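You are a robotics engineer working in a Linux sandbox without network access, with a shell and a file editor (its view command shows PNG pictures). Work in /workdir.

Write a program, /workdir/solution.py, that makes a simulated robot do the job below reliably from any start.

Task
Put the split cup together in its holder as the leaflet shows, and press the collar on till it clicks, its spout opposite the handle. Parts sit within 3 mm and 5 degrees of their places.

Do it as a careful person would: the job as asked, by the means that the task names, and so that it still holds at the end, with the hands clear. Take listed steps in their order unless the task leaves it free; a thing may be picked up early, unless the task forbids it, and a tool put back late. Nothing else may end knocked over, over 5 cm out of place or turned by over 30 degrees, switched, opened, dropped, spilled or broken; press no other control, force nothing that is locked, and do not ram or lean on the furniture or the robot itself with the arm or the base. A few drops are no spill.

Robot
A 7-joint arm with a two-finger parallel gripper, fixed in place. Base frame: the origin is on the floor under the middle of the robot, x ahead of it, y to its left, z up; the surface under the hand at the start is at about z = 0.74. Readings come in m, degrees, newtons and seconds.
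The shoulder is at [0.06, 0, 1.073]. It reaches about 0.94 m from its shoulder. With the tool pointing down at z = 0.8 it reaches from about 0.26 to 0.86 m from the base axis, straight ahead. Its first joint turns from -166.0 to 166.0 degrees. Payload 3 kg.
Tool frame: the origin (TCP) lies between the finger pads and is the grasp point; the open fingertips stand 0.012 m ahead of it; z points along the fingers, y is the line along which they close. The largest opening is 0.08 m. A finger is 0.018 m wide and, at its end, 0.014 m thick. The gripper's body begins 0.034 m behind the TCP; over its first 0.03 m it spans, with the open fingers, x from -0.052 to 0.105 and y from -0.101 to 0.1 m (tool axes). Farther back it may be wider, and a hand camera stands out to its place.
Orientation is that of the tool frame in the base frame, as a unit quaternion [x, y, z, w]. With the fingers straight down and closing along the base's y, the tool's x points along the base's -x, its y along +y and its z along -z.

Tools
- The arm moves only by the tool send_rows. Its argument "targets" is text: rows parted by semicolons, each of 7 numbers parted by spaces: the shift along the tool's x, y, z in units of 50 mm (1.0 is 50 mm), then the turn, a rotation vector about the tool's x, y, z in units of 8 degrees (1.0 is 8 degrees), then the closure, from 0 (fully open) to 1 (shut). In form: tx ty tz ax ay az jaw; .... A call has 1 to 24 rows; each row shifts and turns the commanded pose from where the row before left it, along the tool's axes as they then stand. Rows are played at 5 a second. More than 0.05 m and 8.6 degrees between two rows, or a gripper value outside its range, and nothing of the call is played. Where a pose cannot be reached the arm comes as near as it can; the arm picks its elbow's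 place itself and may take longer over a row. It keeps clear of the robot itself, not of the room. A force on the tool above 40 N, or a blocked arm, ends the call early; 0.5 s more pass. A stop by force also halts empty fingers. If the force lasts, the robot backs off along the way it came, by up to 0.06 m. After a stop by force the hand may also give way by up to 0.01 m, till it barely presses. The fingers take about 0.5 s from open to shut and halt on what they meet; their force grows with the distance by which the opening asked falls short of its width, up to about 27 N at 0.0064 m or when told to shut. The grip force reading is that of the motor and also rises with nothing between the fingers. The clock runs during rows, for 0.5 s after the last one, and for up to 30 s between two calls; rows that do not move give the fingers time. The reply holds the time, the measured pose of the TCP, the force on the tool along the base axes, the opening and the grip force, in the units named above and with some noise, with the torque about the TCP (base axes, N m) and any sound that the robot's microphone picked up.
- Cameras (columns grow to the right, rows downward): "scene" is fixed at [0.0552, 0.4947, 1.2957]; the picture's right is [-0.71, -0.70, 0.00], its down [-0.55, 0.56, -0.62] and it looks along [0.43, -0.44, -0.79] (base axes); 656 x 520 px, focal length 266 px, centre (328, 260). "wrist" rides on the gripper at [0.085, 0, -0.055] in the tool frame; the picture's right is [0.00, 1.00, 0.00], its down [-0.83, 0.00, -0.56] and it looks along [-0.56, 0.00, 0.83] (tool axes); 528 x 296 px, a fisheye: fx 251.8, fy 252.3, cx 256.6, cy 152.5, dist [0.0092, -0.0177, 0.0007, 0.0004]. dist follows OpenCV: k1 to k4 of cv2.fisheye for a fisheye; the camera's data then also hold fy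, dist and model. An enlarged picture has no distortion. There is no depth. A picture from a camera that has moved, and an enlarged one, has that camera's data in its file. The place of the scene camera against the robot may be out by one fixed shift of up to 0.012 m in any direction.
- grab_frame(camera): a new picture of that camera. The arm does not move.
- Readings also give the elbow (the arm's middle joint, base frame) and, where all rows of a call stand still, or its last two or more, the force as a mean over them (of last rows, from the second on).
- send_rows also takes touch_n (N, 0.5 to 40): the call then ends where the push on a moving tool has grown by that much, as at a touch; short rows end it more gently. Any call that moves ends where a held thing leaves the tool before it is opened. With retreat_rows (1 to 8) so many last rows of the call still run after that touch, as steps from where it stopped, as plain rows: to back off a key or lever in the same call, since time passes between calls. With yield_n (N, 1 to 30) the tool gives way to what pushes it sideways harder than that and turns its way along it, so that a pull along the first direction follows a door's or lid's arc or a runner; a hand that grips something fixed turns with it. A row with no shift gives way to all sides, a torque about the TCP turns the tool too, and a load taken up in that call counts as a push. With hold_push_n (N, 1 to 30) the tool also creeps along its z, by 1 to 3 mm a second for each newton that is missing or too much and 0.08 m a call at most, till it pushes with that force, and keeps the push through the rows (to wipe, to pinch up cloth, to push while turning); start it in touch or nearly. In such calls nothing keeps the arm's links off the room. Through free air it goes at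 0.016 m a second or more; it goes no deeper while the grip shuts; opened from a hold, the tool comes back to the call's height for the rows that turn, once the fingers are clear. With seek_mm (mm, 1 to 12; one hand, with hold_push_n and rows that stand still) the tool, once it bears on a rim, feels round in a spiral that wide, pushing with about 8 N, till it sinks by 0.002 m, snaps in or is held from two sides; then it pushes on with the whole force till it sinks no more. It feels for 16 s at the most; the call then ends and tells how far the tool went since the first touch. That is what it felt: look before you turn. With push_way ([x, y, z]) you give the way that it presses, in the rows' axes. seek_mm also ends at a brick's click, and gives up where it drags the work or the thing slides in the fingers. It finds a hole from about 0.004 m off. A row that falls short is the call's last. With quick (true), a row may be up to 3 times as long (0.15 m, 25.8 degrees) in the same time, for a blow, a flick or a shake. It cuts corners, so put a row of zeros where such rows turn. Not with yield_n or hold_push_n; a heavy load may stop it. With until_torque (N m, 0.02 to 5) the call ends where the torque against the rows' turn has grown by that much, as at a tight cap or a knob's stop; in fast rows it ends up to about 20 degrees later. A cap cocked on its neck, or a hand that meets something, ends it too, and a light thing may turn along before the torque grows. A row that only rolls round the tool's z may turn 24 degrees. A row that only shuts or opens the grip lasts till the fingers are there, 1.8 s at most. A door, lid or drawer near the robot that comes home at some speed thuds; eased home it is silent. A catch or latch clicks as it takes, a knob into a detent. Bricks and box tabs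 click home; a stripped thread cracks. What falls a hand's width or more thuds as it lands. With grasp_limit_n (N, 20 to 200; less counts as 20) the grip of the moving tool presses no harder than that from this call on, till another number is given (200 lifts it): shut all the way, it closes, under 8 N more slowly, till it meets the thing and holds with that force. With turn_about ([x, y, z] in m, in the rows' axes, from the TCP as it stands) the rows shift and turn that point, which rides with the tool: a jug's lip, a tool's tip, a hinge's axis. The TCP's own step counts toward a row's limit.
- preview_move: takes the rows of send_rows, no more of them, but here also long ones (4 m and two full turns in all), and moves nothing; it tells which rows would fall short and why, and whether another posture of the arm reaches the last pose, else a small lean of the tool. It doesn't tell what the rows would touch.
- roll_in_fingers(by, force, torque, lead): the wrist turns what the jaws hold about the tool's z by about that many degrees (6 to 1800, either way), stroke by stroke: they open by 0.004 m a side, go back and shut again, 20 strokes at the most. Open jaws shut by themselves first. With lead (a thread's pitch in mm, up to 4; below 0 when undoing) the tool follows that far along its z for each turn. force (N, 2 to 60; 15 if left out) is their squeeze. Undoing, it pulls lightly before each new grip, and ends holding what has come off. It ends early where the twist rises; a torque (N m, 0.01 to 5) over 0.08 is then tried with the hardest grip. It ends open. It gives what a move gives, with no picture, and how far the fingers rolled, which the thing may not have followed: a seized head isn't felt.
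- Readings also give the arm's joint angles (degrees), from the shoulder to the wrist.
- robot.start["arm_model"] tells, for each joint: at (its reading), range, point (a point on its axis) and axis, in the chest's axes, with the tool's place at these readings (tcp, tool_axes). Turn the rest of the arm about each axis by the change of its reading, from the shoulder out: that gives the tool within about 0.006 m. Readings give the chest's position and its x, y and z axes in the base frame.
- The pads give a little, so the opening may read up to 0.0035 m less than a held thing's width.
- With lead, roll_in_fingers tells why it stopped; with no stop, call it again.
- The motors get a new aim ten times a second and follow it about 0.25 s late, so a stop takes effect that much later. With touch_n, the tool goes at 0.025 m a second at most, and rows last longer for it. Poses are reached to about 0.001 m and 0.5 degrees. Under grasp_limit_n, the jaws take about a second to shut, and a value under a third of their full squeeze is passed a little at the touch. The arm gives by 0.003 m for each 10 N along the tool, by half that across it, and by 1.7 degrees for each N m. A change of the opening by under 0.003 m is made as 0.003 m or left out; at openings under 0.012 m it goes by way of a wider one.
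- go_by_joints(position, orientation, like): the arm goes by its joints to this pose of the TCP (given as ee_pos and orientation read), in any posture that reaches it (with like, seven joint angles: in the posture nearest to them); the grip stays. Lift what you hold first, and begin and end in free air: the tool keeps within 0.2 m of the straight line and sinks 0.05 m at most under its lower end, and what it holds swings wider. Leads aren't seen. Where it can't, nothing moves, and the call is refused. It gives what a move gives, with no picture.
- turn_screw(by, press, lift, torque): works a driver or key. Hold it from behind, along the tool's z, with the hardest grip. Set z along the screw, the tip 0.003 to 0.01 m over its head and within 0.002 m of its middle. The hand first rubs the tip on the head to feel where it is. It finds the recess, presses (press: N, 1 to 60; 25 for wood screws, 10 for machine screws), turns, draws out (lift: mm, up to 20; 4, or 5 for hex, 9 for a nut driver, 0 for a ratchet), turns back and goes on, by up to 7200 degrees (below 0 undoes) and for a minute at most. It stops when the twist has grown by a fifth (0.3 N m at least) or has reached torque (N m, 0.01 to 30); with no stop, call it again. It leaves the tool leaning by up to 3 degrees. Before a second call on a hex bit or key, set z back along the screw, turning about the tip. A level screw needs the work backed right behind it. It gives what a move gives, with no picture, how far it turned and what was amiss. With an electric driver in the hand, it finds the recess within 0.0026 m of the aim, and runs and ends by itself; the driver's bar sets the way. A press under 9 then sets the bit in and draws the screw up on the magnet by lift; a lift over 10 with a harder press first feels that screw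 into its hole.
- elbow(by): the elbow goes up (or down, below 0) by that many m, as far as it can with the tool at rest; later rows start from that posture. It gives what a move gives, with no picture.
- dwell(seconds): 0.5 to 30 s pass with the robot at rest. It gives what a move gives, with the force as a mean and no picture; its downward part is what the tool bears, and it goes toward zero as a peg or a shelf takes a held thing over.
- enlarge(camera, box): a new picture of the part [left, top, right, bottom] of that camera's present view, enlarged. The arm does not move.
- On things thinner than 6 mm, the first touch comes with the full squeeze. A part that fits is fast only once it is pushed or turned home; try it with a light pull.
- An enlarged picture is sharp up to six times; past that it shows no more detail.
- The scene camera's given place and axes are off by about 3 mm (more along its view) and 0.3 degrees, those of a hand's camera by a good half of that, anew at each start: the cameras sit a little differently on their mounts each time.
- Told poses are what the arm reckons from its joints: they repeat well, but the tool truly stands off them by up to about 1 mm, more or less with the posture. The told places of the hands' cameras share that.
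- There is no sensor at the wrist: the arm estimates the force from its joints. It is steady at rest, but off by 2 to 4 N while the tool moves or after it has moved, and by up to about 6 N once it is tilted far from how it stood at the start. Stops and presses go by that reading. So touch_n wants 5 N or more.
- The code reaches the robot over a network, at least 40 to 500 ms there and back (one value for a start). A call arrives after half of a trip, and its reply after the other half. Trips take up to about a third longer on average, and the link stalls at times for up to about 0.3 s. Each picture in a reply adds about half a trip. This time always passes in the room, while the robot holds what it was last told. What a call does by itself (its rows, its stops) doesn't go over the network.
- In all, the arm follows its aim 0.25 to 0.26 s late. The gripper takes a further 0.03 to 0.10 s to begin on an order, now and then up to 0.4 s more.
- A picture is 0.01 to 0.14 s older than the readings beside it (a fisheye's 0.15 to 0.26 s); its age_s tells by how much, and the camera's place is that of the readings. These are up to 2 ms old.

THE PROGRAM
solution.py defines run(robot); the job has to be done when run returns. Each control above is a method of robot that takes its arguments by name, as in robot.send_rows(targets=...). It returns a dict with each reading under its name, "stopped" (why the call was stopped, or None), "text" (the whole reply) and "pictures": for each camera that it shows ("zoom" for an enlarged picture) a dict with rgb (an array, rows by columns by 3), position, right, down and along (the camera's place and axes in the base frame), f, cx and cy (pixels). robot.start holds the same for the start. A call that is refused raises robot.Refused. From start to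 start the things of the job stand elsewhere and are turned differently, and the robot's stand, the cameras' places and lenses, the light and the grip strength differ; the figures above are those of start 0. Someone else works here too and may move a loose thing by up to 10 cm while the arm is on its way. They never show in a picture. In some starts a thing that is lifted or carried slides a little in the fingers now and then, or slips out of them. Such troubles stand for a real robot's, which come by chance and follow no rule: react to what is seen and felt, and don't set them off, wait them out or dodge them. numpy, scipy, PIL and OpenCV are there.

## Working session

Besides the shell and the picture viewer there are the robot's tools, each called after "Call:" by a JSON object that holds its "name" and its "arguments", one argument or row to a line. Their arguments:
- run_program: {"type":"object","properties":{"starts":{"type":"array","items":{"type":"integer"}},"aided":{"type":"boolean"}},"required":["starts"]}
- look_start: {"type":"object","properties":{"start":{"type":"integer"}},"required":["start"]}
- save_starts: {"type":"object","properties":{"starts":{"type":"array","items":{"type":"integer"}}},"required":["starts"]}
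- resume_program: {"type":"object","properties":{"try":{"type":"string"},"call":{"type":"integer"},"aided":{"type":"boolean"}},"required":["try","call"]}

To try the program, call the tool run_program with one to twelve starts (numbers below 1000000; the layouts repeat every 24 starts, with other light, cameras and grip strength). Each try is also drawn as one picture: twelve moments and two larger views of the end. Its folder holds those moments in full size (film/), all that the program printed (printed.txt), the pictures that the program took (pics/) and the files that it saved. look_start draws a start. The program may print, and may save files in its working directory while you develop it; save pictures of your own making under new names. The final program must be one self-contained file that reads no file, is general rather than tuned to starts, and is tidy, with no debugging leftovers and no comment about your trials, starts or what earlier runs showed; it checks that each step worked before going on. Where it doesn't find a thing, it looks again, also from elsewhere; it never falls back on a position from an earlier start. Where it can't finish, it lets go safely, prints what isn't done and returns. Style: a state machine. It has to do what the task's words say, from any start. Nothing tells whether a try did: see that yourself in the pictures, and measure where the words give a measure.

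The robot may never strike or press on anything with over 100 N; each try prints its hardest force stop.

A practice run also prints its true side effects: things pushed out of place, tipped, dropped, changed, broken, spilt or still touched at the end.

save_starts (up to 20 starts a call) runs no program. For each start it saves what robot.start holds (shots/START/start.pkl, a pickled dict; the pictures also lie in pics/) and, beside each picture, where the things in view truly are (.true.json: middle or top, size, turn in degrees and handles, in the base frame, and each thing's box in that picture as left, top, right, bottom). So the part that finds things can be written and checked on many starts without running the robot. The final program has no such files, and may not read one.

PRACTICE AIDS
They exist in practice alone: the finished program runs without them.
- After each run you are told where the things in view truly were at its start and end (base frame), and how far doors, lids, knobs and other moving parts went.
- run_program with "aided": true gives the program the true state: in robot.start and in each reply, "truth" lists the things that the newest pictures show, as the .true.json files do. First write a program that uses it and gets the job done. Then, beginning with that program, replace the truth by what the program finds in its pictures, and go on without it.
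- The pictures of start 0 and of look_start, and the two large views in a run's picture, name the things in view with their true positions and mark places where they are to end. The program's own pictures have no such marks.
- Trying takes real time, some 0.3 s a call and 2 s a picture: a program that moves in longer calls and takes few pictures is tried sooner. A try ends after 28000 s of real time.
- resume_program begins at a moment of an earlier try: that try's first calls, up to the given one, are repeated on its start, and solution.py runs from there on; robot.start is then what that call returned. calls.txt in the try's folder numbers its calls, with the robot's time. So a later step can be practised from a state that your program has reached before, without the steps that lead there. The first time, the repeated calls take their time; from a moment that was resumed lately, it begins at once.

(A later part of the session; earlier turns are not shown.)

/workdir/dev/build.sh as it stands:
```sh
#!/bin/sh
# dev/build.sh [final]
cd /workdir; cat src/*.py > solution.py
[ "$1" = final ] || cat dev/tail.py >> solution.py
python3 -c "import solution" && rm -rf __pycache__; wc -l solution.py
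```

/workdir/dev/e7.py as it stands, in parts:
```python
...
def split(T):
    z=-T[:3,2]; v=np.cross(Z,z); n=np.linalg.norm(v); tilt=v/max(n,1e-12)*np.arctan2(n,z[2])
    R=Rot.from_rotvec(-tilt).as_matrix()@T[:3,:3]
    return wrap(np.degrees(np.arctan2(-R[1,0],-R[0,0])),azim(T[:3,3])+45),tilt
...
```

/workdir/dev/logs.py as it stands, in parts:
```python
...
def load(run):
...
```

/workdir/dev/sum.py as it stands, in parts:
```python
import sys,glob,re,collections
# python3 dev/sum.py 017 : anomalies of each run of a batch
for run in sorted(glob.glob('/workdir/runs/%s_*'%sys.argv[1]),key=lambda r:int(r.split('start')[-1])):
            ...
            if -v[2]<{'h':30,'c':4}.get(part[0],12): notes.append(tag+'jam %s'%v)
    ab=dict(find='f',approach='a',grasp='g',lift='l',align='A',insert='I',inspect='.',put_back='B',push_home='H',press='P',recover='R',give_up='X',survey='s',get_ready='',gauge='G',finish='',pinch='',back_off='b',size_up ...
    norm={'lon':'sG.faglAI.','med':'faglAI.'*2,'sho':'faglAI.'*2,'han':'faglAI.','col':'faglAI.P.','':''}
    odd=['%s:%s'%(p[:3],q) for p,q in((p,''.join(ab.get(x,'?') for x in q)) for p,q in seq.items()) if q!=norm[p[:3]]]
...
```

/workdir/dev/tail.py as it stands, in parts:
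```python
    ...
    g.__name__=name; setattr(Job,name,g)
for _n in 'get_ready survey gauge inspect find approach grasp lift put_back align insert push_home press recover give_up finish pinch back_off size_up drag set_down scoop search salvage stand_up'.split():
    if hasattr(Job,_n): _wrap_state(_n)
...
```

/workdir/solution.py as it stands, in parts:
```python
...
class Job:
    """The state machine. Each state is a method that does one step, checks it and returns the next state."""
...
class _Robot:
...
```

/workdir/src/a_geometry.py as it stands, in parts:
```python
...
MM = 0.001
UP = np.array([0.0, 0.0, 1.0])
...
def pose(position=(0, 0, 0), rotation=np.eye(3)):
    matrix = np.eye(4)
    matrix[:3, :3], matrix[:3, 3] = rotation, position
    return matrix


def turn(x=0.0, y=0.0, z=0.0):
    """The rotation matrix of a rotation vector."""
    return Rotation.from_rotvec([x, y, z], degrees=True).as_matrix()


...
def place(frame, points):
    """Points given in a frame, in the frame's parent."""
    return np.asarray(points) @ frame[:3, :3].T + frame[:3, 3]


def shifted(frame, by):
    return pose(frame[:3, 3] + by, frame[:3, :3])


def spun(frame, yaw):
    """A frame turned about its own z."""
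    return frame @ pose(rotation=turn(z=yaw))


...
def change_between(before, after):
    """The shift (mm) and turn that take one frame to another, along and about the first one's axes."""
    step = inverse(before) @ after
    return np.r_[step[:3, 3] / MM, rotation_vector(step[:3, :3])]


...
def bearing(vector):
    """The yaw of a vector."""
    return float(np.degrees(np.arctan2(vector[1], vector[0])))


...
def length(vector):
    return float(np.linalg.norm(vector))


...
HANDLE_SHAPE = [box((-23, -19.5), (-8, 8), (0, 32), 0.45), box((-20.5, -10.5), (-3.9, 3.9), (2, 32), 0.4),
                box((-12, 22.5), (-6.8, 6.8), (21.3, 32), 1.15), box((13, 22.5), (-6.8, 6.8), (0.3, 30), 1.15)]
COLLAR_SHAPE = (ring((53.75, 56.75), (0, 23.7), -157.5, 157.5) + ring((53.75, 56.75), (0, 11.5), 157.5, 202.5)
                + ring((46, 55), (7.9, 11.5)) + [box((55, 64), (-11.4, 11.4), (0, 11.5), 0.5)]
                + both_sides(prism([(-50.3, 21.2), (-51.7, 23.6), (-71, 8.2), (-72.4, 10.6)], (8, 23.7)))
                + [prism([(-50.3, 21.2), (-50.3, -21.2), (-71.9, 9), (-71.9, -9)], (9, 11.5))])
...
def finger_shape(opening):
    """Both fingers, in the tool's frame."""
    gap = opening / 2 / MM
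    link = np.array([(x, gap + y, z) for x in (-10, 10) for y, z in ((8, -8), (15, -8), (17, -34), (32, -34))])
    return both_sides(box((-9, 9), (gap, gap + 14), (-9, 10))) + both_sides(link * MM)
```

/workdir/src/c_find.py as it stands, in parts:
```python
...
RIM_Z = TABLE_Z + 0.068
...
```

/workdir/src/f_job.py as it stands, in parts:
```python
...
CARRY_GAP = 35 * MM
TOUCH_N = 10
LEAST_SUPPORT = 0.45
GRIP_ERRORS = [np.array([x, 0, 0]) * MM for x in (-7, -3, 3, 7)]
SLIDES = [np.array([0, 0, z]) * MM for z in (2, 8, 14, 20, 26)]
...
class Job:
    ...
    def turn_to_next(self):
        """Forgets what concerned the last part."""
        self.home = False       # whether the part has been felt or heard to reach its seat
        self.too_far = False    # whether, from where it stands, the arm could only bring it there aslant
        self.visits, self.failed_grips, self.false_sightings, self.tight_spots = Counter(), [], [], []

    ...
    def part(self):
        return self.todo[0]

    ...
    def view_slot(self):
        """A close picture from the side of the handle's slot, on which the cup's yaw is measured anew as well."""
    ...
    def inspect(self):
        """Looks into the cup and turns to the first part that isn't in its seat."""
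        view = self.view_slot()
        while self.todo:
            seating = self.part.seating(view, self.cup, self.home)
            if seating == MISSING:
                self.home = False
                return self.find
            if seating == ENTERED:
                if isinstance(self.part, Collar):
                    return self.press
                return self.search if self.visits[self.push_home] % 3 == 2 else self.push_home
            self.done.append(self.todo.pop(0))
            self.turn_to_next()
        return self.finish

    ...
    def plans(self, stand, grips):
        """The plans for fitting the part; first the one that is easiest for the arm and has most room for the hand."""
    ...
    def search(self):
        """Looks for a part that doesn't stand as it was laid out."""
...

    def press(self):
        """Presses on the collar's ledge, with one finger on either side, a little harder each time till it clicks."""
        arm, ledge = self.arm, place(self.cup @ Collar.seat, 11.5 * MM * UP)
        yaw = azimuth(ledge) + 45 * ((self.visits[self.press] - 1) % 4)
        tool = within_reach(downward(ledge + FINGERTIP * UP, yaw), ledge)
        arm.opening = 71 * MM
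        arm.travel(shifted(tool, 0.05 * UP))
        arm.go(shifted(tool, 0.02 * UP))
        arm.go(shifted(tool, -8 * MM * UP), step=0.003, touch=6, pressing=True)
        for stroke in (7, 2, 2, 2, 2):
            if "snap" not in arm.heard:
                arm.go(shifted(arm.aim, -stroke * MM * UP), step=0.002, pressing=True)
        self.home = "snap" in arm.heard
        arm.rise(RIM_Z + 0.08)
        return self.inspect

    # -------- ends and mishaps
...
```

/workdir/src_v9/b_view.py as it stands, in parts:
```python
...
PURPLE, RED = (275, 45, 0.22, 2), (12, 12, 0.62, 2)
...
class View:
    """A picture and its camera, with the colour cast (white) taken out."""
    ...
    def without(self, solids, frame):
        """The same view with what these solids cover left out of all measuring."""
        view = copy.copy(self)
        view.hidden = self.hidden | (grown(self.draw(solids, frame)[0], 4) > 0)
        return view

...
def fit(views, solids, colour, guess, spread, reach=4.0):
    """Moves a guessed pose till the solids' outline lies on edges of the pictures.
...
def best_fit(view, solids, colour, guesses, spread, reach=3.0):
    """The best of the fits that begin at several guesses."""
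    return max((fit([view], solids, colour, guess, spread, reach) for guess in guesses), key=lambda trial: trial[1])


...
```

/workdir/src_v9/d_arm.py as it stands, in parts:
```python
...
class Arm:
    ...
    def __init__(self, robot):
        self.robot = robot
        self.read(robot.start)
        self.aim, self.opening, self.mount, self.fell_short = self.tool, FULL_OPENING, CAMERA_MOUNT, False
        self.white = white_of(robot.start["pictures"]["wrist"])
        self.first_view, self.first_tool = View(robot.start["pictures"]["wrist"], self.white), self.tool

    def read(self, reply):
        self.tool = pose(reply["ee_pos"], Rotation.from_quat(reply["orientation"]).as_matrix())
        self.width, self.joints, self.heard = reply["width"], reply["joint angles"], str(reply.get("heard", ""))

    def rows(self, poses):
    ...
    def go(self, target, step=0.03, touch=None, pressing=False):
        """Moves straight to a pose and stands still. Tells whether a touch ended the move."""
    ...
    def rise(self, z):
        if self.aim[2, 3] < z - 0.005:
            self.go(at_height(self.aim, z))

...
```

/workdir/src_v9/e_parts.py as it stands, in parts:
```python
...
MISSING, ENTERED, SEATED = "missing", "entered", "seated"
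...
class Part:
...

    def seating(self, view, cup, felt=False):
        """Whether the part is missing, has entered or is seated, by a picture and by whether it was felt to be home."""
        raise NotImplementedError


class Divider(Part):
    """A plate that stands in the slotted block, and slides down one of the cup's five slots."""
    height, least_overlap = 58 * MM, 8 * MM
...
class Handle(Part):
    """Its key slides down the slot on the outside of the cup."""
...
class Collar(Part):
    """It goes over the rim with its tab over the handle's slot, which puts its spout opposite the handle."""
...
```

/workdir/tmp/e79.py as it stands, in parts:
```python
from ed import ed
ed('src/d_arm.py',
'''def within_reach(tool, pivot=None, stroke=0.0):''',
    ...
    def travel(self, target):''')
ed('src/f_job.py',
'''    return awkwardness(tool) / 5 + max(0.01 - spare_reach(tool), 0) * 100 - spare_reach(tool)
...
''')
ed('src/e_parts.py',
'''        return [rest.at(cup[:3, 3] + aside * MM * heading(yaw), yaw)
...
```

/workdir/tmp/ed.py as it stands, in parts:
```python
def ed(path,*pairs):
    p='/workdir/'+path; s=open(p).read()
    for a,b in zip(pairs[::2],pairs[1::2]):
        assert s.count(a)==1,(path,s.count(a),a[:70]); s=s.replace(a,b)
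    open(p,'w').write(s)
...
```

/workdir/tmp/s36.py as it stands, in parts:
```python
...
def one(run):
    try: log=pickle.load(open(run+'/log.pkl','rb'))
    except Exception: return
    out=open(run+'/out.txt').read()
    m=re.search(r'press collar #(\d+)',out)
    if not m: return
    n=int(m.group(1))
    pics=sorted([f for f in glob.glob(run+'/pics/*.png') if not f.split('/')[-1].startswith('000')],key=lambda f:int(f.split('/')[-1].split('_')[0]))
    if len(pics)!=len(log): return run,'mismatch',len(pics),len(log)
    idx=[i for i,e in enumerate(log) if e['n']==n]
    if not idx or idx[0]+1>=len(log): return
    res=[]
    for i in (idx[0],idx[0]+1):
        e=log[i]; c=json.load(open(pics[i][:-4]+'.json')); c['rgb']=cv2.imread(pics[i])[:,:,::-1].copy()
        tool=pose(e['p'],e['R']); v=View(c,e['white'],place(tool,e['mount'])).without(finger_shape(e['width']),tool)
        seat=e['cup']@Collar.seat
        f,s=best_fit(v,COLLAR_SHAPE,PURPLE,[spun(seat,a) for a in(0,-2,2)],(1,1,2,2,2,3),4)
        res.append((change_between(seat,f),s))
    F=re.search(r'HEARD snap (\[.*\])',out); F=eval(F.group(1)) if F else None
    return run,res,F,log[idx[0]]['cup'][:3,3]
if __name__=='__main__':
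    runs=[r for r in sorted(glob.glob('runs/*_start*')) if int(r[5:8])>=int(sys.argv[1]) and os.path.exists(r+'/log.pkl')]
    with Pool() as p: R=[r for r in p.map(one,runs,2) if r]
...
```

```bash
cd /workdir; for r in 105_start469 083_start48 100_start468 066_start346; do echo == $r; grep -A40 'find collar' runs/$r/out.txt | tail -24; done
```

```text
== 105_start469
approach collar #175 t306
   sight t0 n90 [380.0, 712.0, 752.0] -2.0 0.93
   grip [-36.0, -42.0, 25.0] 140.0 lean 0.0
grasp collar #177 t310
pinch collar #179 t318
   hold [-0.2, 0.1, 0.3, -0.0, -0.0, -0.0] w 0.0034 sup 0.88 ov 11.3
lift collar #181 t319
   hold [-0.2, -0.4, 0.4, 0.1, 0.4, -0.2] w 0.0034 sup 0.96 ov 11.5
align collar #184 t324
   hold [-0.1, -0.4, 0.2, 0.0, 0.3, -0.3] w 0.0034 sup 0.88 ov 11.4
insert collar #187 t327
   mouth [0.9, 0.6, 2.6]  [-0.0, -0.1, -0.2]
   mouth [-0.3, -0.1, 2.3]  [-0.1, -0.1, 0.3]
   mouth [0.2, -0.3, -5.5] touch [0.3, 0.0, -0.3]
inspect collar #194 t340
   cup [205.3, 738.1] 0.62 mount [-0.2, -0.7, 1.2]
press collar #197 t344
   touch [-0.1, 0.1, -9.7] [1.0, -1.1, 1.7]
   HEARD snap [-1.5, -13.3, 25.1]
inspect collar #206 t362
   cup [205.3, 738.1] 0.62 mount [-0.2, -0.7, 1.2]
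finish  #208 t366
Done: the dividers and the handle are in their seats, and the collar has clicked.
END t368 calls 209
== 083_start48
   sight t0 n90 [592.0, 287.0, 752.0] -47.0 0.97
   grip [10.0, -54.0, 25.0] -170.0 lean 0.0
grasp collar #198 t308
pinch collar #200 t314
   hold [0.2, 0.0, 0.9, -0.0, 0.0, 0.0] w 0.0035 sup 0.9 ov 11.9
lift collar #202 t316
   hold [-0.1, -0.6, 0.6, 0.1, 0.1, 0.3] w 0.0035 sup 0.85 ov 11.5
align collar #205 t319
   hold [-0.1, -1.1, 0.5, -0.3, 0.1, 0.4] w 0.0035 sup 0.9 ov 11.7
insert collar #208 t322
   mouth [0.2, 0.4, 3.0]  [0.2, 0.1, -0.1]
   mouth [-0.5, -0.2, 3.1]  [0.2, 0.1, -0.1]
   mouth [-0.0, -0.1, 2.4]  [-0.2, -0.1, 0.3]
   mouth [-0.3, -0.1, -5.6] touch [-0.0, 0.1, -0.0]
inspect collar #217 t334
   cup [453.7, 375.2] -45.08 mount [1.8, -1.2, -0.2]
press collar #220 t337
   touch [0.2, -0.4, -9.5] [-1.2, 1.5, 0.4]
   HEARD snap [-9.3, -6.0, 24.6]
inspect collar #227 t350
   cup [453.7, 375.2] -45.08 mount [1.8, -1.2, -0.2]
finish  #229 t353
Done: the dividers and the handle are in their seats, and the collar has clicked.
END t355 calls 230
== 100_start468
   sight t0 n90 [444.0, 607.0, 751.0] -2.0 0.86
approach collar #165 t306 Q [23.7, -0.5, 49.4, 126.9, 0.2, 53.2, 0.1]
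   sight t0 n90 [443.0, 605.0, 752.0] -3.0 0.93
   grip [-36.0, -42.0, 25.0] 140.0 lean 0.0
grasp collar #167 t310
pinch collar #169 t318
   hold [-0.4, 0.4, 0.1, 0.0, 0.1, -0.0] w 0.0034 sup 0.86 ov 11.1
lift collar #171 t319
   hold [-0.5, -0.4, 0.5, 0.4, 0.4, -0.2] w 0.0034 sup 0.97 ov 11.4
align collar #174 t324
   hold [-0.5, -0.5, 0.5, 0.4, 0.3, -0.3] w 0.0034 sup 0.92 ov 11.5
insert collar #177 t327 Q [32.4, 37.8, 45.7, 110.6, -36.7, 47.7, -43.6]
   mouth [-0.2, 0.1, 2.3]  [0.3, -0.1, -0.2]
   mouth [0.4, 0.5, -5.6]  [0.4, -0.3, -0.2]
inspect collar #183 t339
   cup [254.8, 637.5] 1.39 mount [2.3, -1.6, 1.8]
press collar #186 t343 Q [27.5, 44.0, 50.9, 100.6, -40.3, 55.9, -87.0]
   touch [0.2, -0.2, -10.0] [-1.3, 0.5, 0.8]
   HEARD snap [-4.7, -11.5, 24.8]
inspect collar #194 t360
   cup [254.8, 637.5] 1.39 mount [2.3, -1.6, 1.8]
finish  #196 t364 Q [28.0, 43.6, 50.3, 100.7, -40.3, 55.3, -86.3]
Done: the dividers and the handle are in their seats, and the collar has clicked.
END t366 calls 197
== 066_start346
   grip [-42.0, 36.0, 25.0] -130.0 lean 0.0
grasp collar #366 t634
pinch collar #368 t641
   hold [-0.0, -0.0, 0.8, 0.2, -0.2, 0.0] w 0.0034 sup 0.92 ov 11.8
lift collar #370 t642
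   hold [-0.4, 0.0, 0.8, 0.1, -0.1, -0.1] w 0.0034 sup 0.93 ov 11.7
align collar #373 t645
   hold [-0.6, 0.1, 1.2, 0.1, 0.3, 0.6] w 0.0034 sup 0.94 ov 12.5
insert collar #377 t653
   mouth [0.6, 0.0, 3.1]  [0.0, -0.0, 0.2]
   mouth [0.3, 0.3, 2.3]  [0.1, 0.1, 0.2]
   mouth [-0.7, -0.1, 2.6]  [-0.2, -0.1, -0.2]
   mouth [-0.2, -0.3, 2.9]  [-0.2, -0.1, -0.2]
   mouth [0.1, 0.6, -4.1]  [-0.1, 0.0, 0.2]
inspect collar #389 t669
   cup [254.7, 736.6] -5.43 mount [-0.3, 0.3, -1.2]
press collar #392 t672
   touch [-0.1, -0.3, -9.9] [0.0, -0.2, 0.0]
   HEARD snap [-2.5, -10.1, 22.3]
inspect collar #401 t688
   cup [254.7, 736.6] -5.43 mount [-0.3, 0.3, -1.2]
finish  #403 t692
Done: the dividers and the handle are in their seats, and the collar has clicked.
END t694 calls 404
```

```bash
cd /workdir; grep -E 'cup \[|^(insert|push|inspect)' runs/105_start457/out.txt | head -32; cat > tmp/s37.py <<'E'
exec(open('/workdir/tmp/s36.py').read().split('def one')[0])
run=sys.argv[1]; log=pickle.load(open(run+'/log.pkl','rb'))
pics=sorted([f for f in glob.glob(run+'/pics/*.png') if not f.split('/')[-1].startswith('000')],key=lambda f:int(f.split('/')[-1].split('_')[0]))
for e,p in zip(log,pics):
    if not e['tag'].startswith(('inspect collar','inspect handle')): continue
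    c=json.load(open(p[:-4]+'.json')); c['rgb']=cv2.imread(p)[:,:,::-1].copy()
    tool=pose(e['p'],e['R']); v=View(c,e['white'],place(tool,e['mount'])).without(finger_shape(e['width']),tool)
    seat=e['cup']@Collar.seat
    fits=[fit([v],COLLAR_SHAPE,PURPLE,spun(seat,a),(1,1,2,2,2,3),4) for a in (0,-6,6,15,30,90,180)]
    hs=e['cup']@Handle.seat
    h,hs_=best_fit(v,HANDLE_SHAPE[2:],PURPLE,[hs],(.5,2,1,1,1,2))
    print(p.split('/')[-1],e['tag'],[(round(change_between(seat,f)[5],1),round(s,2)) for f,s in fits],np.round(change_between(hs,h),1),round(hs_,2))
E
python3 tmp/s37.py runs/105_start457 | sed 's/np.float64//g' | head -9;  python3 tmp/s37.py runs/105_start469| sed 's/np.float64//g'
```

```text
   cup [204.9, 786.7] 0.0 mount [2.0, -0.2, -1.3]
inspect long divider #13 t24
   cup [204.7, 786.6] -0.03 mount [2.0, -0.2, -1.3]
insert long divider #29 t53
inspect long divider #35 t67
   cup [204.7, 786.2] -0.22 mount [2.0, -0.2, -1.3]
insert medium divider #52 t97
inspect medium divider #57 t108
   cup [204.8, 786.6] 0.04 mount [2.0, -0.2, -1.3]
insert medium divider #74 t138
inspect medium divider #80 t151
   cup [204.8, 786.6] 0.2 mount [2.0, -0.2, -1.3]
insert short divider #97 t181
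inspect short divider #102 t192
   cup [204.8, 787.2] 0.33 mount [2.0, -0.2, -1.3]
insert short divider #119 t222
inspect short divider #125 t235
   cup [204.6, 787.3] 0.23 mount [2.0, -0.2, -1.3]
insert handle #143 t271
inspect handle #153 t289
   cup [204.2, 786.9] -0.2 mount [2.0, -0.2, -1.3]
push_home handle #156 t292
inspect handle #159 t301
   cup [204.0, 786.6] 0.05 mount [2.0, -0.2, -1.3]
insert collar #227 t507
inspect collar #233 t520
   cup [204.0, 786.6] 0.05 mount [2.0, -0.2, -1.3]
inspect collar #245 t544
   cup [204.0, 786.6] 0.05 mount [2.0, -0.2, -1.3]
inspect collar #256 t566
   cup [204.0, 786.6] 0.05 mount [2.0, -0.2, -1.3]
inspect collar #267 t586
189_zoom.png inspect handle [((1.9), 0.0), ((-8.1), 0.01), ((6.3), 0.01), ((15.1), 0.0), ((29.8), 0.01), ((89.8), 0.01), ((-179.1), 0.0)] [-0.4 -1.1  0.1 -0.6  1.1  0.1] 0.86
195_zoom.png inspect handle [((2.4), 0.0), ((-7.7), 0.02), ((6.7), 0.01), ((15.2), 0.01), ((30.1), 0.01), ((90.1), 0.01), ((180.0), 0.0)] [-0.3 -0.2 -0.  -0.2  1.   0.7] 0.88
279_zoom.png inspect collar [((0.3), 0.88), ((-5.8), 0.8), ((5.6), 0.8), ((16.3), 0.77), ((29.9), 0.75), ((90.1), 0.7), ((-179.8), 0.79)] [-0.4  1.2  0.5 -0.6  1.9  1.5] 0.9
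291_zoom.png inspect collar [((0.2), 0.93), ((0.2), 0.93), ((0.2), 0.92), ((16.3), 0.77), ((30.2), 0.75), ((90.1), 0.74), ((-179.7), 0.83)] [-0.3  2.1  0.4 -0.7  2.   1.6] 0.88
303_zoom.png inspect collar [((0.2), 0.93), ((0.2), 0.93), ((5.0), 0.81), ((16.2), 0.78), ((29.7), 0.76), ((90.4), 0.75), ((-179.4), 0.83)] [-0.1  2.3  0.9 -0.7  2.   1.6] 0.88
314_zoom.png inspect collar [((0.2), 0.92), ((0.2), 0.92), ((4.4), 0.81), ((16.2), 0.76), ((29.8), 0.74), ((90.0), 0.73), ((179.8), 0.81)] [-0.1  2.6  0.6 -0.7  2.   1.6] 0.89
326_zoom.png inspect collar [((0.3), 0.92), ((0.3), 0.92), ((0.5), 0.87), ((16.4), 0.76), ((30.2), 0.74), ((90.9), 0.73), ((-179.7), 0.82)] [-0.2  2.5  0.4 -0.7  2.   1.7] 0.87
338_zoom.png inspect collar [((-0.0), 0.91), ((-0.0), 0.91), ((5.8), 0.79), ((16.2), 0.77), ((29.4), 0.74), ((90.0), 0.73), ((-179.7), 0.81)] [-0.1  2.2  0.5 -0.7  1.9  1.4] 0.87
349_zoom.png inspect collar [((0.3), 0.9), ((-2.9), 0.81), ((4.9), 0.81), ((16.3), 0.76), ((29.9), 0.75), ((89.8), 0.74), ((179.9), 0.82)] [ 0.4  2.5  0.6 -0.6  2.   1.8] 0.87
207_zoom.png inspect handle [((0.0), 0.0), ((-7.1), 0.01), ((7.4), 0.01), ((15.3), 0.01), ((30.2), 0.01), ((90.2), 0.01), ((180.0), 0.0)] [-0.4  1.   0.3 -0.3  1.9  0.1] 0.9
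233_zoom.png inspect collar [((3.7), 0.89), ((-6.3), 0.79), ((3.7), 0.89), ((14.8), 0.77), ((28.6), 0.75), ((89.6), 0.71), ((179.7), 0.8)] [-0.7 -0.4  0.4 -0.4  1.8  0.1] 0.86
245_zoom.png inspect collar [((3.9), 0.91), ((-5.8), 0.77), ((3.9), 0.91), ((15.0), 0.76), ((28.6), 0.73), ((90.2), 0.73), ((179.8), 0.83)] [-0.9 -0.2  0.4 -0.5  1.9 -0. ] 0.9
```

```bash
cd /workdir; cp -r src src_v10; cd tmp; cat > e1.py <<'E'
from ed import ed
ed('src/d_arm.py',
'''        self.robot = robot
        self.read(robot.start)
''','''        self.robot, self.heard = robot, ""
        self.read(robot.start)
''',
'''        self.width, self.joints, self.heard = reply["width"], reply["joint angles"], str(reply.get("heard", ""))
''','''        self.width, self.joints, self.force = reply["width"], reply["joint angles"], length(reply["contact_force"])
        self.heard += str(reply.get("heard") or "")
''')
ed('src/e_parts.py',
'''    def seating(self, view, cup, felt=False):
        guesses = [shifted(cup @ self.seat, rise * MM * UP) for rise in (0, 10, 20)]
        support = best_fit(view, self.shape[2:], self.colour, guesses, (.5, 2, 5, 1, 1, 2))[1]
        return MISSING if support < 0.5 else SEATED if felt else ENTERED
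''','''    def on_cup(self, view, cup):
        """Its pose in the slot, and how well the picture bears it out."""
        guesses = [shifted(cup @ self.seat, rise * MM * UP) for rise in (0, 10, 20)]
        return best_fit(view, self.shape[2:], self.colour, guesses, (.5, 2, 5, 1, 1, 2))

    def seating(self, view, cup, felt=False):
        return MISSING if self.on_cup(view, cup)[1] < 0.5 else SEATED if felt else ENTERED
''',
'''    def seating(self, view, cup, felt=False):
        seat = cup @ self.seat
        found, support = fit([view], self.shape, self.colour, seat, (1, 1, 2, 2, 2, 3))
        miss = change_between(seat, found)
        in_place = support > 0.6 and length(miss[:3]) < 3 and length(miss[3:]) < 4
        return MISSING if not in_place else SEATED if felt else ENTERED
''','''    def on_cup(self, view, cup, yaws=(0,)):
        """Its pose on the rim, near one of these yaws, and how well the picture bears it out."""
        guesses = [spun(cup @ self.seat, yaw) for yaw in yaws]
        return best_fit(view, self.shape, self.colour, guesses, (1, 1, 2, 2, 2, 3), 4)

    def seating(self, view, cup, felt=False):
        found, support = self.on_cup(view, cup)
        miss = change_between(cup @ self.seat, found)
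        in_place = support > 0.6 and length(miss[:3]) < 3 and length(miss[3:5]) < 4
        return MISSING if not in_place else SEATED if felt else ENTERED
''')
ed('src/f_job.py',
'''        self.home = False       # whether the part has been felt or heard to reach its seat
''','''        self.arm.heard = ""
        self.home = False       # whether the part has been felt or heard to reach its seat
''',
'''                if isinstance(self.part, Collar):
                    return self.press
''','''                if isinstance(self.part, Collar):
                    return self.press if self.visits[self.press] else self.check_spout
''',
'''    def press(self):
''','''    def check_spout(self):
        """Makes sure that the spout lies opposite the handle. If it doesn't, the collar is lifted and fitted anew."""
        view, middle = self.view_slot(), self.cup[:3, 3]
        handle, support = Handle().on_cup(view, self.cup)
        if support > 0.7:
            self.cup = pose(middle, turn(z=bearing(handle[:3, 3] - middle)))
        collar = self.part.on_cup(view, self.cup, range(0, 360, 4))[0]
        if abs(change_between(self.cup, collar)[5]) < min(2 + self.visits[self.check_spout] / 2, 4):
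            return self.press
        self.plan = self.plans(collar, self.part.grips)[0]
        return self.grasp

    def press(self):
''',
'''        for stroke in (7, 2, 2, 2, 2):
            if "snap" not in arm.heard:
                arm.go(shifted(arm.aim, -stroke * MM * UP), step=0.002, pressing=True)
        self.home = "snap" in arm.heard
        arm.rise(RIM_Z + 0.08)
        return self.inspect
''','''        for stroke in [7] + [2] * 8:
            if "snap" not in arm.heard and arm.force < HARDEST_PRESS_N:
                arm.go(shifted(arm.aim, -stroke * MM * UP), step=0.002, pressing=True)
        arm.rise(RIM_Z + 0.08)
        self.home = "snap" in arm.heard
        return self.inspect
''',
'''TOUCH_N = 10
''','''TOUCH_N = 10
HARDEST_PRESS_N = 33
''')
ed('dev/tail.py',"salvage stand_up'","salvage stand_up check_spout'")
ed('dev/sum.py',"stand_up='U')","stand_up='U',check_spout='K')","'faglAI.P.'","'faglAI.KP.'")
E
python3 e1.py; cd ..; cat > tmp/s38.py <<'E'
exec(open('/workdir/tmp/s36.py').read().split('def one')[0])
import time
def one(run):
    log=pickle.load(open(run+'/log.pkl','rb')); out=open(run+'/out.txt').read()
    m=re.search(r'press collar #(\d+)',out)
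    pics=sorted([f for f in glob.glob(run+'/pics/*.png') if not f.split('/')[-1].startswith('000')],key=lambda f:int(f.split('/')[-1].split('_')[0]))
    if not m or len(pics)!=len(log): return
    i=next((i for i,e in enumerate(log) if e['n']==int(m.group(1))),None)
    if i is None: return
    e=log[i]; c=json.load(open(pics[i][:-4]+'.json')); c['rgb']=cv2.imread(pics[i])[:,:,::-1].copy()
    tool=pose(e['p'],e['R']); v=View(c,e['white'],place(tool,e['mount'])).without(finger_shape(e['width']),tool)
    cup=e['cup']; t=time.process_time()
    h,hs=Handle().on_cup(v,cup); cup2=pose(cup[:3,3],turn(z=bearing(h[:3,3]-cup[:3,3])))
    f,s=Collar().on_cup(v,cup2,range(0,360,4))
    wrong=Collar().on_cup(v,cup2,range(12,348,4))[1]
    return run[5:],change_between(cup,cup2)[5],hs,change_between(cup,f)[5],change_between(cup2,f)[5],s,s-wrong,time.process_time()-t,change_between(cup@Handle.seat,h)[2]
if __name__=='__main__':
    runs=[r for r in sorted(glob.glob('runs/*_start*')) if int(r[5:8])>=int(sys.argv[1]) and os.path.exists(r+'/log.pkl')]
    with Pool() as p: R=[r for r in p.map(one,runs,2) if r]
    a=np.array([r[1:] for r in R]); print(len(R)); print('cols: handle-cup, hsup, collar-cup, collar-handle, sup, margin, t, hz'); print(np.round(np.percentile(a,[0,5,50,95,100],axis=0),2)); print(a.std(0).round(2))
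    for r in sorted(R,key=lambda r:-abs(r[4]))[:10]: print(r[0],np.round(r[1:],2))
    for r in sorted(R,key=lambda r:r[6])[:4]: print(r[0],np.round(r[1:],2))
E
OMP_NUM_THREADS=1 python3 tmp/s38.py 60
```

```text
134
cols: handle-cup, hsup, collar-cup, collar-handle, sup, margin, t, hz
[[-1.56  0.71 -2.99 -3.59  0.84  0.06  6.54 -0.68]
 [-0.64  0.77 -0.49 -0.89  0.86  0.06  6.74  0.09]
 [ 0.09  0.87  0.01 -0.06  0.88  0.08  7.4   0.63]
 [ 0.58  0.91  0.86  0.94  0.9   0.09  8.09  1.42]
 [ 3.01  0.92  3.73  4.06  0.92  0.09  8.41  1.99]]
[0.47 0.04 0.6  0.79 0.01 0.01 0.4  0.45]
105_start469 [-0.33  0.86  3.73  4.06  0.89  0.08  7.78  0.82]
083_start48 [ 0.6   0.73 -2.99 -3.59  0.87  0.07  6.54  0.16]
083_start52 [ 3.01  0.87  0.05 -2.96  0.9   0.08  7.25  0.55]
076_start45 [-1.56  0.71  0.52  2.08  0.87  0.07  7.26 -0.3 ]
066_start346 [0.02 0.89 2.07 2.05 0.9  0.09 8.27 1.23]
100_start468 [0.12 0.9  2.05 1.93 0.87 0.07 7.68 0.48]
063_start12 [ 1.1   0.79 -0.46 -1.56  0.9   0.08  7.8   0.71]
060_start172 [-1.13  0.91  0.33  1.46  0.9   0.07  8.    1.43]
063_start19 [ 1.09  0.79 -0.15 -1.24  0.86  0.06  7.82 -0.28]
092_start11324 [-0.79  0.8   0.33  1.13  0.9   0.08  7.07  0.16]
099_start454 [0.05 0.79 0.26 0.21 0.87 0.06 7.49 0.93]
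099_start456 [-0.02  0.86  0.01  0.04  0.87  0.06  7.62  0.87]
060_start173 [ 0.07  0.88  0.02 -0.05  0.88  0.06  7.83  1.04]
086_start409 [0.48 0.84 0.68 0.19 0.86 0.06 6.6  0.14]
```

```bash
cd /workdir; cat dev/resume.sh; cat dev/resume.py 2>/dev/null; grep -n 'grab_frame' runs/105_start469/calls.txt | tail -3; grep -A28 'insert handle' runs/083_start52/out.txt; grep -n 'grab_frame' runs/083_start52/calls.txt | tail -3;  tail -12 runs/083_start52/out.txt
```

```text
#!/bin/sh
# dev/resume.sh RUN CALL: builds a solution that takes up RUN's knowledge of cup and camera
cd /workdir; dev/build.sh
python3 - "$1" "$2" >> solution.py <<'P'
import sys; sys.path.insert(0,'dev')
from logs import load
e=[e for e in load('runs/'+sys.argv[1]) if e['n']<=int(sys.argv[2])][-1]
print(f"""
def _ready(self):
    self.cup=np.array({e['cup'].tolist()}); self.arm.mount=np.array({e['mount'].tolist()}); self.arm.white=np.array({e['white'].tolist()})
    for p in self.todo: p.astray=p.name=={e['tag'].split(' ',1)[1]!r}
    return self.inspect
Job.get_ready=_ready""")
P
116:116 201.4 s grab_frame
141:141 243.3 s grab_frame
175:175 306.1 s grab_frame
insert handle #159 t238 Q [35.7, 59.0, 51.7, 80.8, -48.7, 63.8, -83.9]
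   mouth [-0.4, 0.2, 1.4]  [0.1, -0.1, 0.2]
   mouth [-0.2, 0.3, 2.7]  [0.0, -0.1, 0.2]
   mouth [-0.0, -0.5, 2.5]  [0.1, -0.1, 0.2]
   mouth [-0.2, -0.0, 2.0]  [-0.2, 0.2, -0.1]
   mouth [0.2, 0.8, -32.1]  [0.1, 0.1, -0.1]
inspect handle #171 t255 Q [35.8, 59.3, 51.2, 81.1, -48.9, 62.8, -83.9]
   cup [203.5, 687.1] -0.62 mount [0.7, 0.2, 0.0]
find collar #174 t257 Q [33.2, 52.4, 55.5, 91.5, -47.7, 62.2, -77.7]
   sight t0 n90 [225.0, 536.0, 751.0] -2.0 0.89
approach collar #176 t262 Q [19.0, 11.3, 61.5, 119.1, -12.2, 56.0, 8.8]
   sight t0 n90 [226.0, 535.0, 753.0] -2.0 0.95
   grip [-36.0, -42.0, 25.0] 140.0 lean 0.0
grasp collar #178 t264 Q [19.6, 28.1, 54.5, 131.5, -38.6, 38.3, -24.9]
pinch collar #180 t271
   hold [0.0, -0.0, 0.8, 0.1, 0.1, -0.0] w 0.0034 sup 0.89 ov 11.8
lift collar #182 t272
   hold [-0.2, -0.5, 0.2, -0.2, 0.2, -0.0] w 0.0034 sup 0.92 ov 11.5
align collar #185 t276 Q [15.4, 26.6, 57.5, 133.2, -37.8, 38.1, -36.5]
   OFF DROP collar 5 7
   hold [-0.2, -0.5, 0.2, -0.2, 0.2, -0.0] w 0.0068 sup 0.03 ov 11.5
recover collar #187 t278 Q [38.6, 45.6, 48.5, 101.1, -41.9, 53.0, -34.2]
inspect collar #188 t280 Q [37.6, 43.8, 49.9, 101.1, -40.3, 54.6, -35.0]
   cup [203.7, 687.2] -0.54 mount [0.7, 0.2, 0.0]
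find collar #190 t282 Q [34.6, 50.9, 53.2, 91.5, -45.4, 61.3, -78.6]
search collar #190 t282 Q [34.6, 50.9, 53.2, 91.5, -45.4, 61.3, -78.6]
   sight t50 n40 [198.0, 631.0, 791.0] -1.0 0.84
size_up collar #198 t297 Q [34.9, 55.6, 58.0, 85.2, -49.2, 67.1, -76.9]
   plan [52.0, 19.0, 25.0] w 0.003 tilt 50.0 goal [298.0, 531.0, 740.0]
176:176 261.6 s grab_frame
192:192 286.0 s grab_frame
216:216 351.7 s grab_frame
   mouth [0.3, -0.1, 3.5]  [0.3, -0.2, 0.0]
   mouth [0.5, 0.6, -5.9]  [0.3, 0.2, -0.1]
inspect collar #239 t400
   cup [203.7, 687.2] -0.54 mount [0.7, 0.2, 0.0]
press collar #242 t402
   touch [-0.1, -0.1, -9.1] [3.4, 0.2, 1.7]
   HEARD snap [1.0, -11.7, 24.3]
inspect collar #250 t416
   cup [203.7, 687.2] -0.54 mount [0.7, 0.2, 0.0]
finish  #252 t419
Done: the dividers and the handle are in their seats, and the collar has clicked.
END t421 calls 253
```

```bash
cd /workdir; cat > dev/resume2.sh <<'E'
#!/bin/sh
# dev/resume2.sh RUN CALL: any call; only the collar is left
cd /workdir; dev/resume.sh "$1" "$2"
cat >> solution.py <<'P'
_ready1=Job.get_ready
def _ready2(self):
    self.done,self.todo=self.todo[:-1],self.todo[-1:]
    return _ready1(self)
Job.get_ready=_ready2
_init=_Robot.__init__
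def _init2(s,r):
    _init(s,r); s.start=r.grab_frame(camera='wrist')
_Robot.__init__=_init2
P
E
chmod +x dev/resume2.sh; dev/resume2.sh 105_start469 194
```

```text
1862 solution.py
```

Call:
{"name": "resume_program", "arguments": {
  "try": "105_start469",
  "call": 194
}}

```text
start 469: the program ran to its end; ended at 341 s after 1 calls; force stops 0; side effects: none; picture: runs/106_start469/film.png
truly, at the start (base frame, m): short divider middle [0.046, 0.707, 0.775], turned -35.0 degrees; medium divider middle [-0.009, 0.629, 0.775], turned -35.0 degrees; long divider middle [0.064, 0.734, 0.775], turned -35.0 degrees; medium divider middle [0.027, 0.681, 0.775], turned -35.0 degrees; short divider middle [0.009, 0.655, 0.775], turned -35.0 degrees; slide-in handle middle [0.373, 0.599, 0.756], turned 9.0 degrees; spout collar middle [0.38, 0.712, 0.752], turned -2.0 degrees; split cup body middle [0.209, 0.737, 0.777], turned 0.0 degrees
truly, at the end (base frame, m): short divider middle [0.206, 0.772, 0.779], turned 0.0 degrees; medium divider middle [0.205, 0.755, 0.779], turned 1.0 degrees; long divider middle [0.205, 0.738, 0.779], turned 1.0 degrees; medium divider middle [0.204, 0.72, 0.779], turned 1.0 degrees; short divider middle [0.206, 0.703, 0.779], turned 0.0 degrees; slide-in handle middle [0.282, 0.739, 0.782], turned 1.0 degrees; spout collar middle [0.201, 0.738, 0.813], turned 4.0 degrees; split cup body middle [0.209, 0.738, 0.777], turned 1.0 degrees; slotted block middle [0.027, 0.681, 0.751], turned -35.0 degrees; split cup leaflet middle [0.163, 0.996, 0.873], turned 5.0 degrees; drip tray middle [-0.195, 0.752, 0.747], turned 0.0 degrees; pouring strainer middle [-0.195, 0.577, 0.757], turned 0.0 degrees
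                     ~~~~~^^^^^^^^^^ KeyError: 'ee_pos'
```

```bash
cd /workdir; sed -i "s/s.start=r.grab_frame(camera='wrist')/s.start={**r.start,'pictures':r.grab_frame(camera='wrist')['pictures']}/" dev/resume2.sh; dev/resume2.sh 105_start469 194
```

```text
1862 solution.py
```

Call:
{"name": "resume_program", "arguments": {
  "try": "105_start469",
  "call": 194
}}

```text
start 469: the program ran to its end; ended at 409 s after 38 calls; force stops 0; side effects: none; picture: runs/107_start469/film.png
truly, at the start (base frame, m): short divider middle [0.046, 0.707, 0.775], turned -35.0 degrees; medium divider middle [-0.009, 0.629, 0.775], turned -35.0 degrees; long divider middle [0.064, 0.734, 0.775], turned -35.0 degrees; medium divider middle [0.027, 0.681, 0.775], turned -35.0 degrees; short divider middle [0.009, 0.655, 0.775], turned -35.0 degrees; slide-in handle middle [0.373, 0.599, 0.756], turned 9.0 degrees; spout collar middle [0.38, 0.712, 0.752], turned -2.0 degrees; split cup body middle [0.209, 0.737, 0.777], turned 0.0 degrees
truly, at the end (base frame, m): short divider middle [0.205, 0.772, 0.779], turned 0.0 degrees; medium divider middle [0.205, 0.755, 0.779], turned 1.0 degrees; long divider middle [0.205, 0.738, 0.779], turned 1.0 degrees; medium divider middle [0.204, 0.72, 0.779], turned 1.0 degrees; short divider middle [0.206, 0.703, 0.779], turned 0.0 degrees; slide-in handle middle [0.282, 0.739, 0.782], turned 1.0 degrees; spout collar middle [0.201, 0.737, 0.812], turned 1.0 degrees; split cup body middle [0.209, 0.738, 0.777], turned 1.0 degrees; slotted block middle [0.027, 0.681, 0.751], turned -35.0 degrees; split cup leaflet middle [0.163, 0.996, 0.873], turned 5.0 degrees
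Done: the dividers and the handle are in their seats, and the collar has clicked. END t409 calls 37
```

```bash
cd /workdir; cat runs/107*/out.txt; dev/resume2.sh 083_start52 239
```

```text
inspect collar #0 t0
   cup [205.3, 737.9] 0.62 mount [-0.2, -0.7, 1.2]
check_spout collar #3 t345
grasp collar #5 t347
pinch collar #7 t356
   hold [0.5, -0.2, 0.7, -0.1, -0.3, 0.0] w 0.0034 sup 0.83 ov 11.7
lift collar #9 t358
   hold [-0.1, -0.2, 0.9, 0.1, -0.0, 1.9] w 0.0034 sup 0.83 ov 11.7
align collar #12 t362
   hold [-0.2, -0.2, 0.9, 0.1, 0.1, 0.8] w 0.0034 sup 0.88 ov 11.8
insert collar #15 t364
   mouth [-0.3, -0.0, 2.5]  [-0.0, 0.1, 0.1]
   mouth [-0.0, 0.4, -6.1]  [0.2, 0.2, 0.0]
inspect collar #21 t377
   cup [205.3, 737.9] 0.47 mount [-0.2, -0.7, 1.2]
check_spout collar #24 t380
press collar #26 t382
   touch [-0.8, -0.5, -9.8] [-0.2, -1.1, 1.1]
   HEARD snap [-0.4, -9.9, 19.8]
inspect collar #34 t402
   cup [205.3, 737.9] 0.28 mount [-0.2, -0.7, 1.2]
finish  #36 t406
Done: the dividers and the handle are in their seats, and the collar has clicked.
END t409 calls 37
1862 solution.py
```

Call:
{"name": "resume_program", "arguments": {
  "try": "083_start52",
  "call": 239
}}

```text
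start 52: the program ran to its end; ended at 455 s after 40 calls; force stops 0; side effects: none; picture: runs/108_start52/film.png
truly, at the start (base frame, m): short divider middle [0.025, 0.758, 0.775], turned 1.0 degrees; medium divider middle [0.026, 0.662, 0.775], turned 1.0 degrees; long divider middle [0.024, 0.79, 0.775], turned 1.0 degrees; medium divider middle [0.025, 0.726, 0.775], turned 1.0 degrees; short divider middle [0.025, 0.694, 0.775], turned 1.0 degrees; slide-in handle middle [0.106, 0.517, 0.756], turned -70.0 degrees; spout collar middle [0.227, 0.536, 0.752], turned -2.0 degrees; slotted block middle [0.025, 0.726, 0.751], turned 1.0 degrees; split cup body middle [0.209, 0.687, 0.777], turned 0.0 degrees; pouring strainer middle [-0.195, 0.527, 0.757], turned 0.0 degrees
truly, at the end (base frame, m): short divider middle [0.203, 0.721, 0.779], turned -177.0 degrees; medium divider middle [0.204, 0.704, 0.779], turned -177.0 degrees; long divider middle [0.205, 0.687, 0.779], turned 3.0 degrees; medium divider middle [0.206, 0.671, 0.779], turned -177.0 degrees; short divider middle [0.206, 0.653, 0.779], turned -177.0 degrees; slide-in handle middle [0.281, 0.692, 0.782], turned 3.0 degrees; spout collar middle [0.201, 0.687, 0.812], turned 2.0 degrees; split cup body middle [0.209, 0.688, 0.777], turned 3.0 degrees; slotted block middle [0.025, 0.727, 0.751], turned 1.0 degrees; split cup leaflet middle [0.19, 0.961, 0.873], turned 8.0 degrees
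Done: the dividers and the handle are in their seats, and the collar has clicked. END t455 calls 39
```

```bash
cd /workdir; cat runs/108*/out.txt; dev/resume2.sh 105_start457 233
```

```text
inspect collar #0 t0
   cup [203.7, 687.2] -0.54 mount [0.7, 0.2, 0.0]
check_spout collar #3 t402
grasp collar #5 t403
pinch collar #7 t411
   hold [0.8, -0.1, 0.3, -0.1, -0.3, 0.0] w 0.0034 sup 0.83 ov 11.3
lift collar #9 t412
   hold [0.1, -0.5, 0.3, -0.2, 0.1, 0.6] w 0.0032 sup 0.91 ov 11.5
align collar #12 t415
   hold [0.2, -0.5, 0.2, -0.2, 0.1, 0.7] w 0.0032 sup 0.92 ov 11.4
insert collar #15 t417
   mouth [-0.8, 0.1, 2.3]  [0.1, 0.3, 0.0]
   mouth [0.1, 0.2, 2.9]  [0.1, -0.2, 0.0]
   mouth [0.3, 0.5, -5.9]  [0.3, -0.3, -0.1]
inspect collar #23 t428
   cup [203.7, 687.2] 2.72 mount [0.7, 0.2, 0.0]
check_spout collar #26 t431
press collar #28 t432
   touch [-0.2, 0.1, -9.2] [2.0, -0.4, 1.2]
   HEARD snap [1.8, -7.7, 21.9]
inspect collar #36 t450
   cup [203.7, 687.2] 2.78 mount [0.7, 0.2, 0.0]
finish  #38 t454
Done: the dividers and the handle are in their seats, and the collar has clicked.
END t455 calls 39
1862 solution.py
```

Call:
{"name": "resume_program", "arguments": {
  "try": "105_start457",
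  "call": 233
}}

```text
start 457: the program ran to its end; ended at 558 s after 18 calls; force stops 0; side effects: none; picture: runs/109_start457/film.png
truly, at the start (base frame, m): short divider middle [0.018, 0.774, 0.775], turned -9.0 degrees; medium divider middle [0.003, 0.679, 0.775], turned -9.0 degrees; long divider middle [0.023, 0.805, 0.775], turned -9.0 degrees; medium divider middle [0.013, 0.742, 0.775], turned -9.0 degrees; short divider middle [0.008, 0.711, 0.775], turned -9.0 degrees; slide-in handle middle [0.329, 0.603, 0.756], turned 172.0 degrees; spout collar middle [0.383, 0.771, 0.752], turned -176.0 degrees; split cup body middle [0.209, 0.787, 0.777], turned 0.0 degrees
truly, at the end (base frame, m): short divider middle [0.205, 0.821, 0.779], turned 2.0 degrees; medium divider middle [0.204, 0.804, 0.779], turned 1.0 degrees; long divider middle [0.205, 0.787, 0.779], turned 1.0 degrees; medium divider middle [0.206, 0.771, 0.779], turned 1.0 degrees; short divider middle [0.206, 0.753, 0.779], turned 2.0 degrees; slide-in handle middle [0.281, 0.789, 0.782], turned 1.0 degrees; spout collar middle [0.201, 0.787, 0.812], turned 0.0 degrees; split cup body middle [0.209, 0.787, 0.777], turned 1.0 degrees; split cup leaflet middle [0.215, 1.03, 0.873], turned 15.0 degrees; slotted block middle [0.013, 0.742, 0.751], turned -4.0 degrees
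Done: the dividers and the handle are in their seats, and the collar has clicked. END t558 calls 17
```

```bash
cd /workdir; cat runs/109*/out.txt
```

```text
inspect collar #0 t0
   cup [204.0, 786.6] 0.05 mount [2.0, -0.2, -1.3]
check_spout collar #3 t526
press collar #5 t528
   touch [-0.0, -0.6, -9.2] [1.3, 0.2, -0.2]
   HEARD snap [1.0, -8.7, 21.3]
inspect collar #14 t551
   cup [204.0, 786.6] 1.22 mount [2.0, -0.2, -1.3]
finish  #16 t555
Done: the dividers and the handle are in their seats, and the collar has clicked.
END t558 calls 17
```

```bash
cd /workdir; sed -n 1,45p runs/105_start460/out.txt; grep -A14 'find collar' runs/105_start460/out.txt | head -24;  grep -A14 'find collar' runs/105_start441/out.txt | head -24
```

```text
get_ready long divider #0 t0
survey long divider #0 t0
gauge long divider #6 t8
   cup [204.4, 687.4] 0.0 mount [3.4, -0.1, -3.3]
inspect long divider #13 t25
   cup [204.3, 687.5] 0.01 mount [3.4, -0.1, -3.3]
find long divider #15 t27
   sight t1 n91 [23.0, 790.0, 783.0] 178.0 0.55
approach long divider #17 t32
   sight t0 n90 [22.0, 790.0, 775.0] 1.0 0.67
   grip [0.0, 0.0, 40.0] 180.0 lean 0.0
grasp long divider #19 t37
   touch [0.5, 0.8, -19.4] [2.9, -0.8, 0.5]
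back_off long divider #21 t44
find long divider #24 t48
   sight t1 n91 [23.0, 790.0, 783.0] 178.0 0.54
approach long divider #27 t53
   sight t0 n90 [24.0, 790.0, 775.0] 1.0 0.74
   grip [0.0, 0.0, 40.0] 180.0 lean 0.0
grasp long divider #29 t58
   touch [0.8, -1.2, -12.0] [0.0, 1.0, -0.8]
back_off long divider #31 t66
find long divider #34 t70
   sight t0 n90 [23.0, 789.0, 783.0] 179.0 0.52
approach long divider #37 t75
   sight t0 n90 [23.0, 790.0, 775.0] 1.0 0.72
   grip [0.0, 0.0, 48.0] 180.0 lean 0.0
grasp long divider #39 t80
pinch long divider #41 t86
   hold [-1.3, -0.0, -1.2, -0.0, 0.1, 0.0] w 0.0026 sup 0.68 ov 20.8
lift long divider #43 t88
   hold [-1.3, -0.0, -1.6, -0.0, 0.1, -0.0] w 0.0026 sup 0.81 ov 20.4
align long divider #46 t93
   hold [-1.3, -0.0, -1.4, -0.0, 0.1, 0.0] w 0.0026 sup 0.82 ov 20.5
insert long divider #50 t101
   mouth [0.5, 0.3, 1.9]  [-0.2, -0.0, -0.0]
   mouth [-0.0, 0.7, -35.6]  [0.2, 0.2, -0.0]
inspect long divider #56 t115
   cup [205.0, 687.7] -0.04 mount [3.4, -0.1, -3.3]
find medium divider #59 t118
   sight t1 n89 [25.0, 663.0, 783.0] -179.0 0.91
approach medium divider #61 t123
   sight t1 n89 [24.0, 663.0, 775.0] 1.0 0.88
   grip [0.0, 0.0, 40.0] 180.0 lean 0.0
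grasp medium divider #63 t127
find collar #182 t359 Q [32.1, 54.4, 57.7, 90.7, -50.0, 63.7, -77.2]
   sight t0 n90 [225.0, 537.0, 751.0] -2.0 0.87
approach collar #184 t364 Q [14.8, 12.8, 66.0, 119.2, -14.1, 56.3, 9.8]
   sight t0 n90 [226.0, 536.0, 752.0] -2.0 0.92
   grip [-36.0, -42.0, 25.0] 140.0 lean 0.0
grasp collar #186 t368 Q [17.0, 30.0, 57.1, 131.1, -41.7, 39.6, -23.4]
pinch collar #188 t376
   hold [-0.3, 0.3, -0.4, -0.1, -0.1, -0.0] w 0.0 sup 0.91 ov 10.6
back_off collar #189 t378
find collar #192 t383 Q [13.5, 30.6, 59.0, 132.4, -43.1, 39.3, -33.5]
   sight t0 n90 [131.0, 539.0, 752.0] -2.0 0.85
approach collar #195 t388 Q [14.1, 13.7, 66.8, 118.8, -15.0, 56.8, 10.6]
   sight t0 n90 [131.0, 539.0, 753.0] -3.0 0.96
   grip [19.0, -52.0, 25.0] 20.0 lean 0.0
grasp collar #197 t391
pinch collar #199 t400
   hold [-0.7, -0.3, -0.3, 0.1, -0.4, -0.0] w 0.0035 sup 0.88 ov 10.7
lift collar #201 t401
   hold [0.1, 0.1, -0.9, 0.1, -0.0, -1.5] w 0.0035 sup 0.94 ov 10.0
align collar #204 t406 Q [31.9, 16.8, 45.3, 137.7, -22.7, 32.2, 78.5]
   hold [0.4, -0.1, -0.7, 0.0, -0.0, -1.0] w 0.0035 sup 0.9 ov 10.2
insert collar #207 t410
   mouth [-0.4, 0.2, 2.6]  [0.1, -0.2, 0.2]
   mouth [0.0, 0.0, 2.5]  [-0.1, -0.0, -0.2]
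find collar #156 t244
   sight t0 n90 [663.0, 202.0, 751.0] -26.0 0.86
approach collar #158 t248
   sight t0 n90 [662.0, 202.0, 752.0] -26.0 0.93
   grip [-36.0, -42.0, 25.0] 140.0 lean 0.0
grasp collar #160 t252
pinch collar #162 t259
   hold [-0.5, 0.4, 0.3, 0.0, 0.0, -0.0] w 0.0 sup 0.92 ov 11.3
back_off collar #163 t260
find collar #166 t264
   sight t0 n90 [739.0, 232.0, 752.0] -25.0 0.86
approach collar #169 t269
   sight t0 n90 [738.0, 233.0, 752.0] -25.0 0.94
   grip [-36.0, -42.0, 25.0] 140.0 lean 0.0
grasp collar #171 t272
pinch collar #173 t280
   hold [0.2, -0.2, 0.7, -0.4, -0.5, -0.0] w 0.0034 sup 0.81 ov 11.7
lift collar #175 t281
   hold [-0.1, -0.4, 1.0, 0.1, 0.2, 0.3] w 0.0034 sup 0.88 ov 12.0
align collar #178 t285
   hold [-0.2, -0.4, 1.1, -0.1, 0.2, 0.5] w 0.0034 sup 0.88 ov 12.3
insert collar #181 t288
   mouth [0.7, -0.2, 2.7]  [-0.1, -0.1, -0.4]
   mouth [-0.5, -0.1, 2.5]  [0.1, 0.3, 0.2]
```

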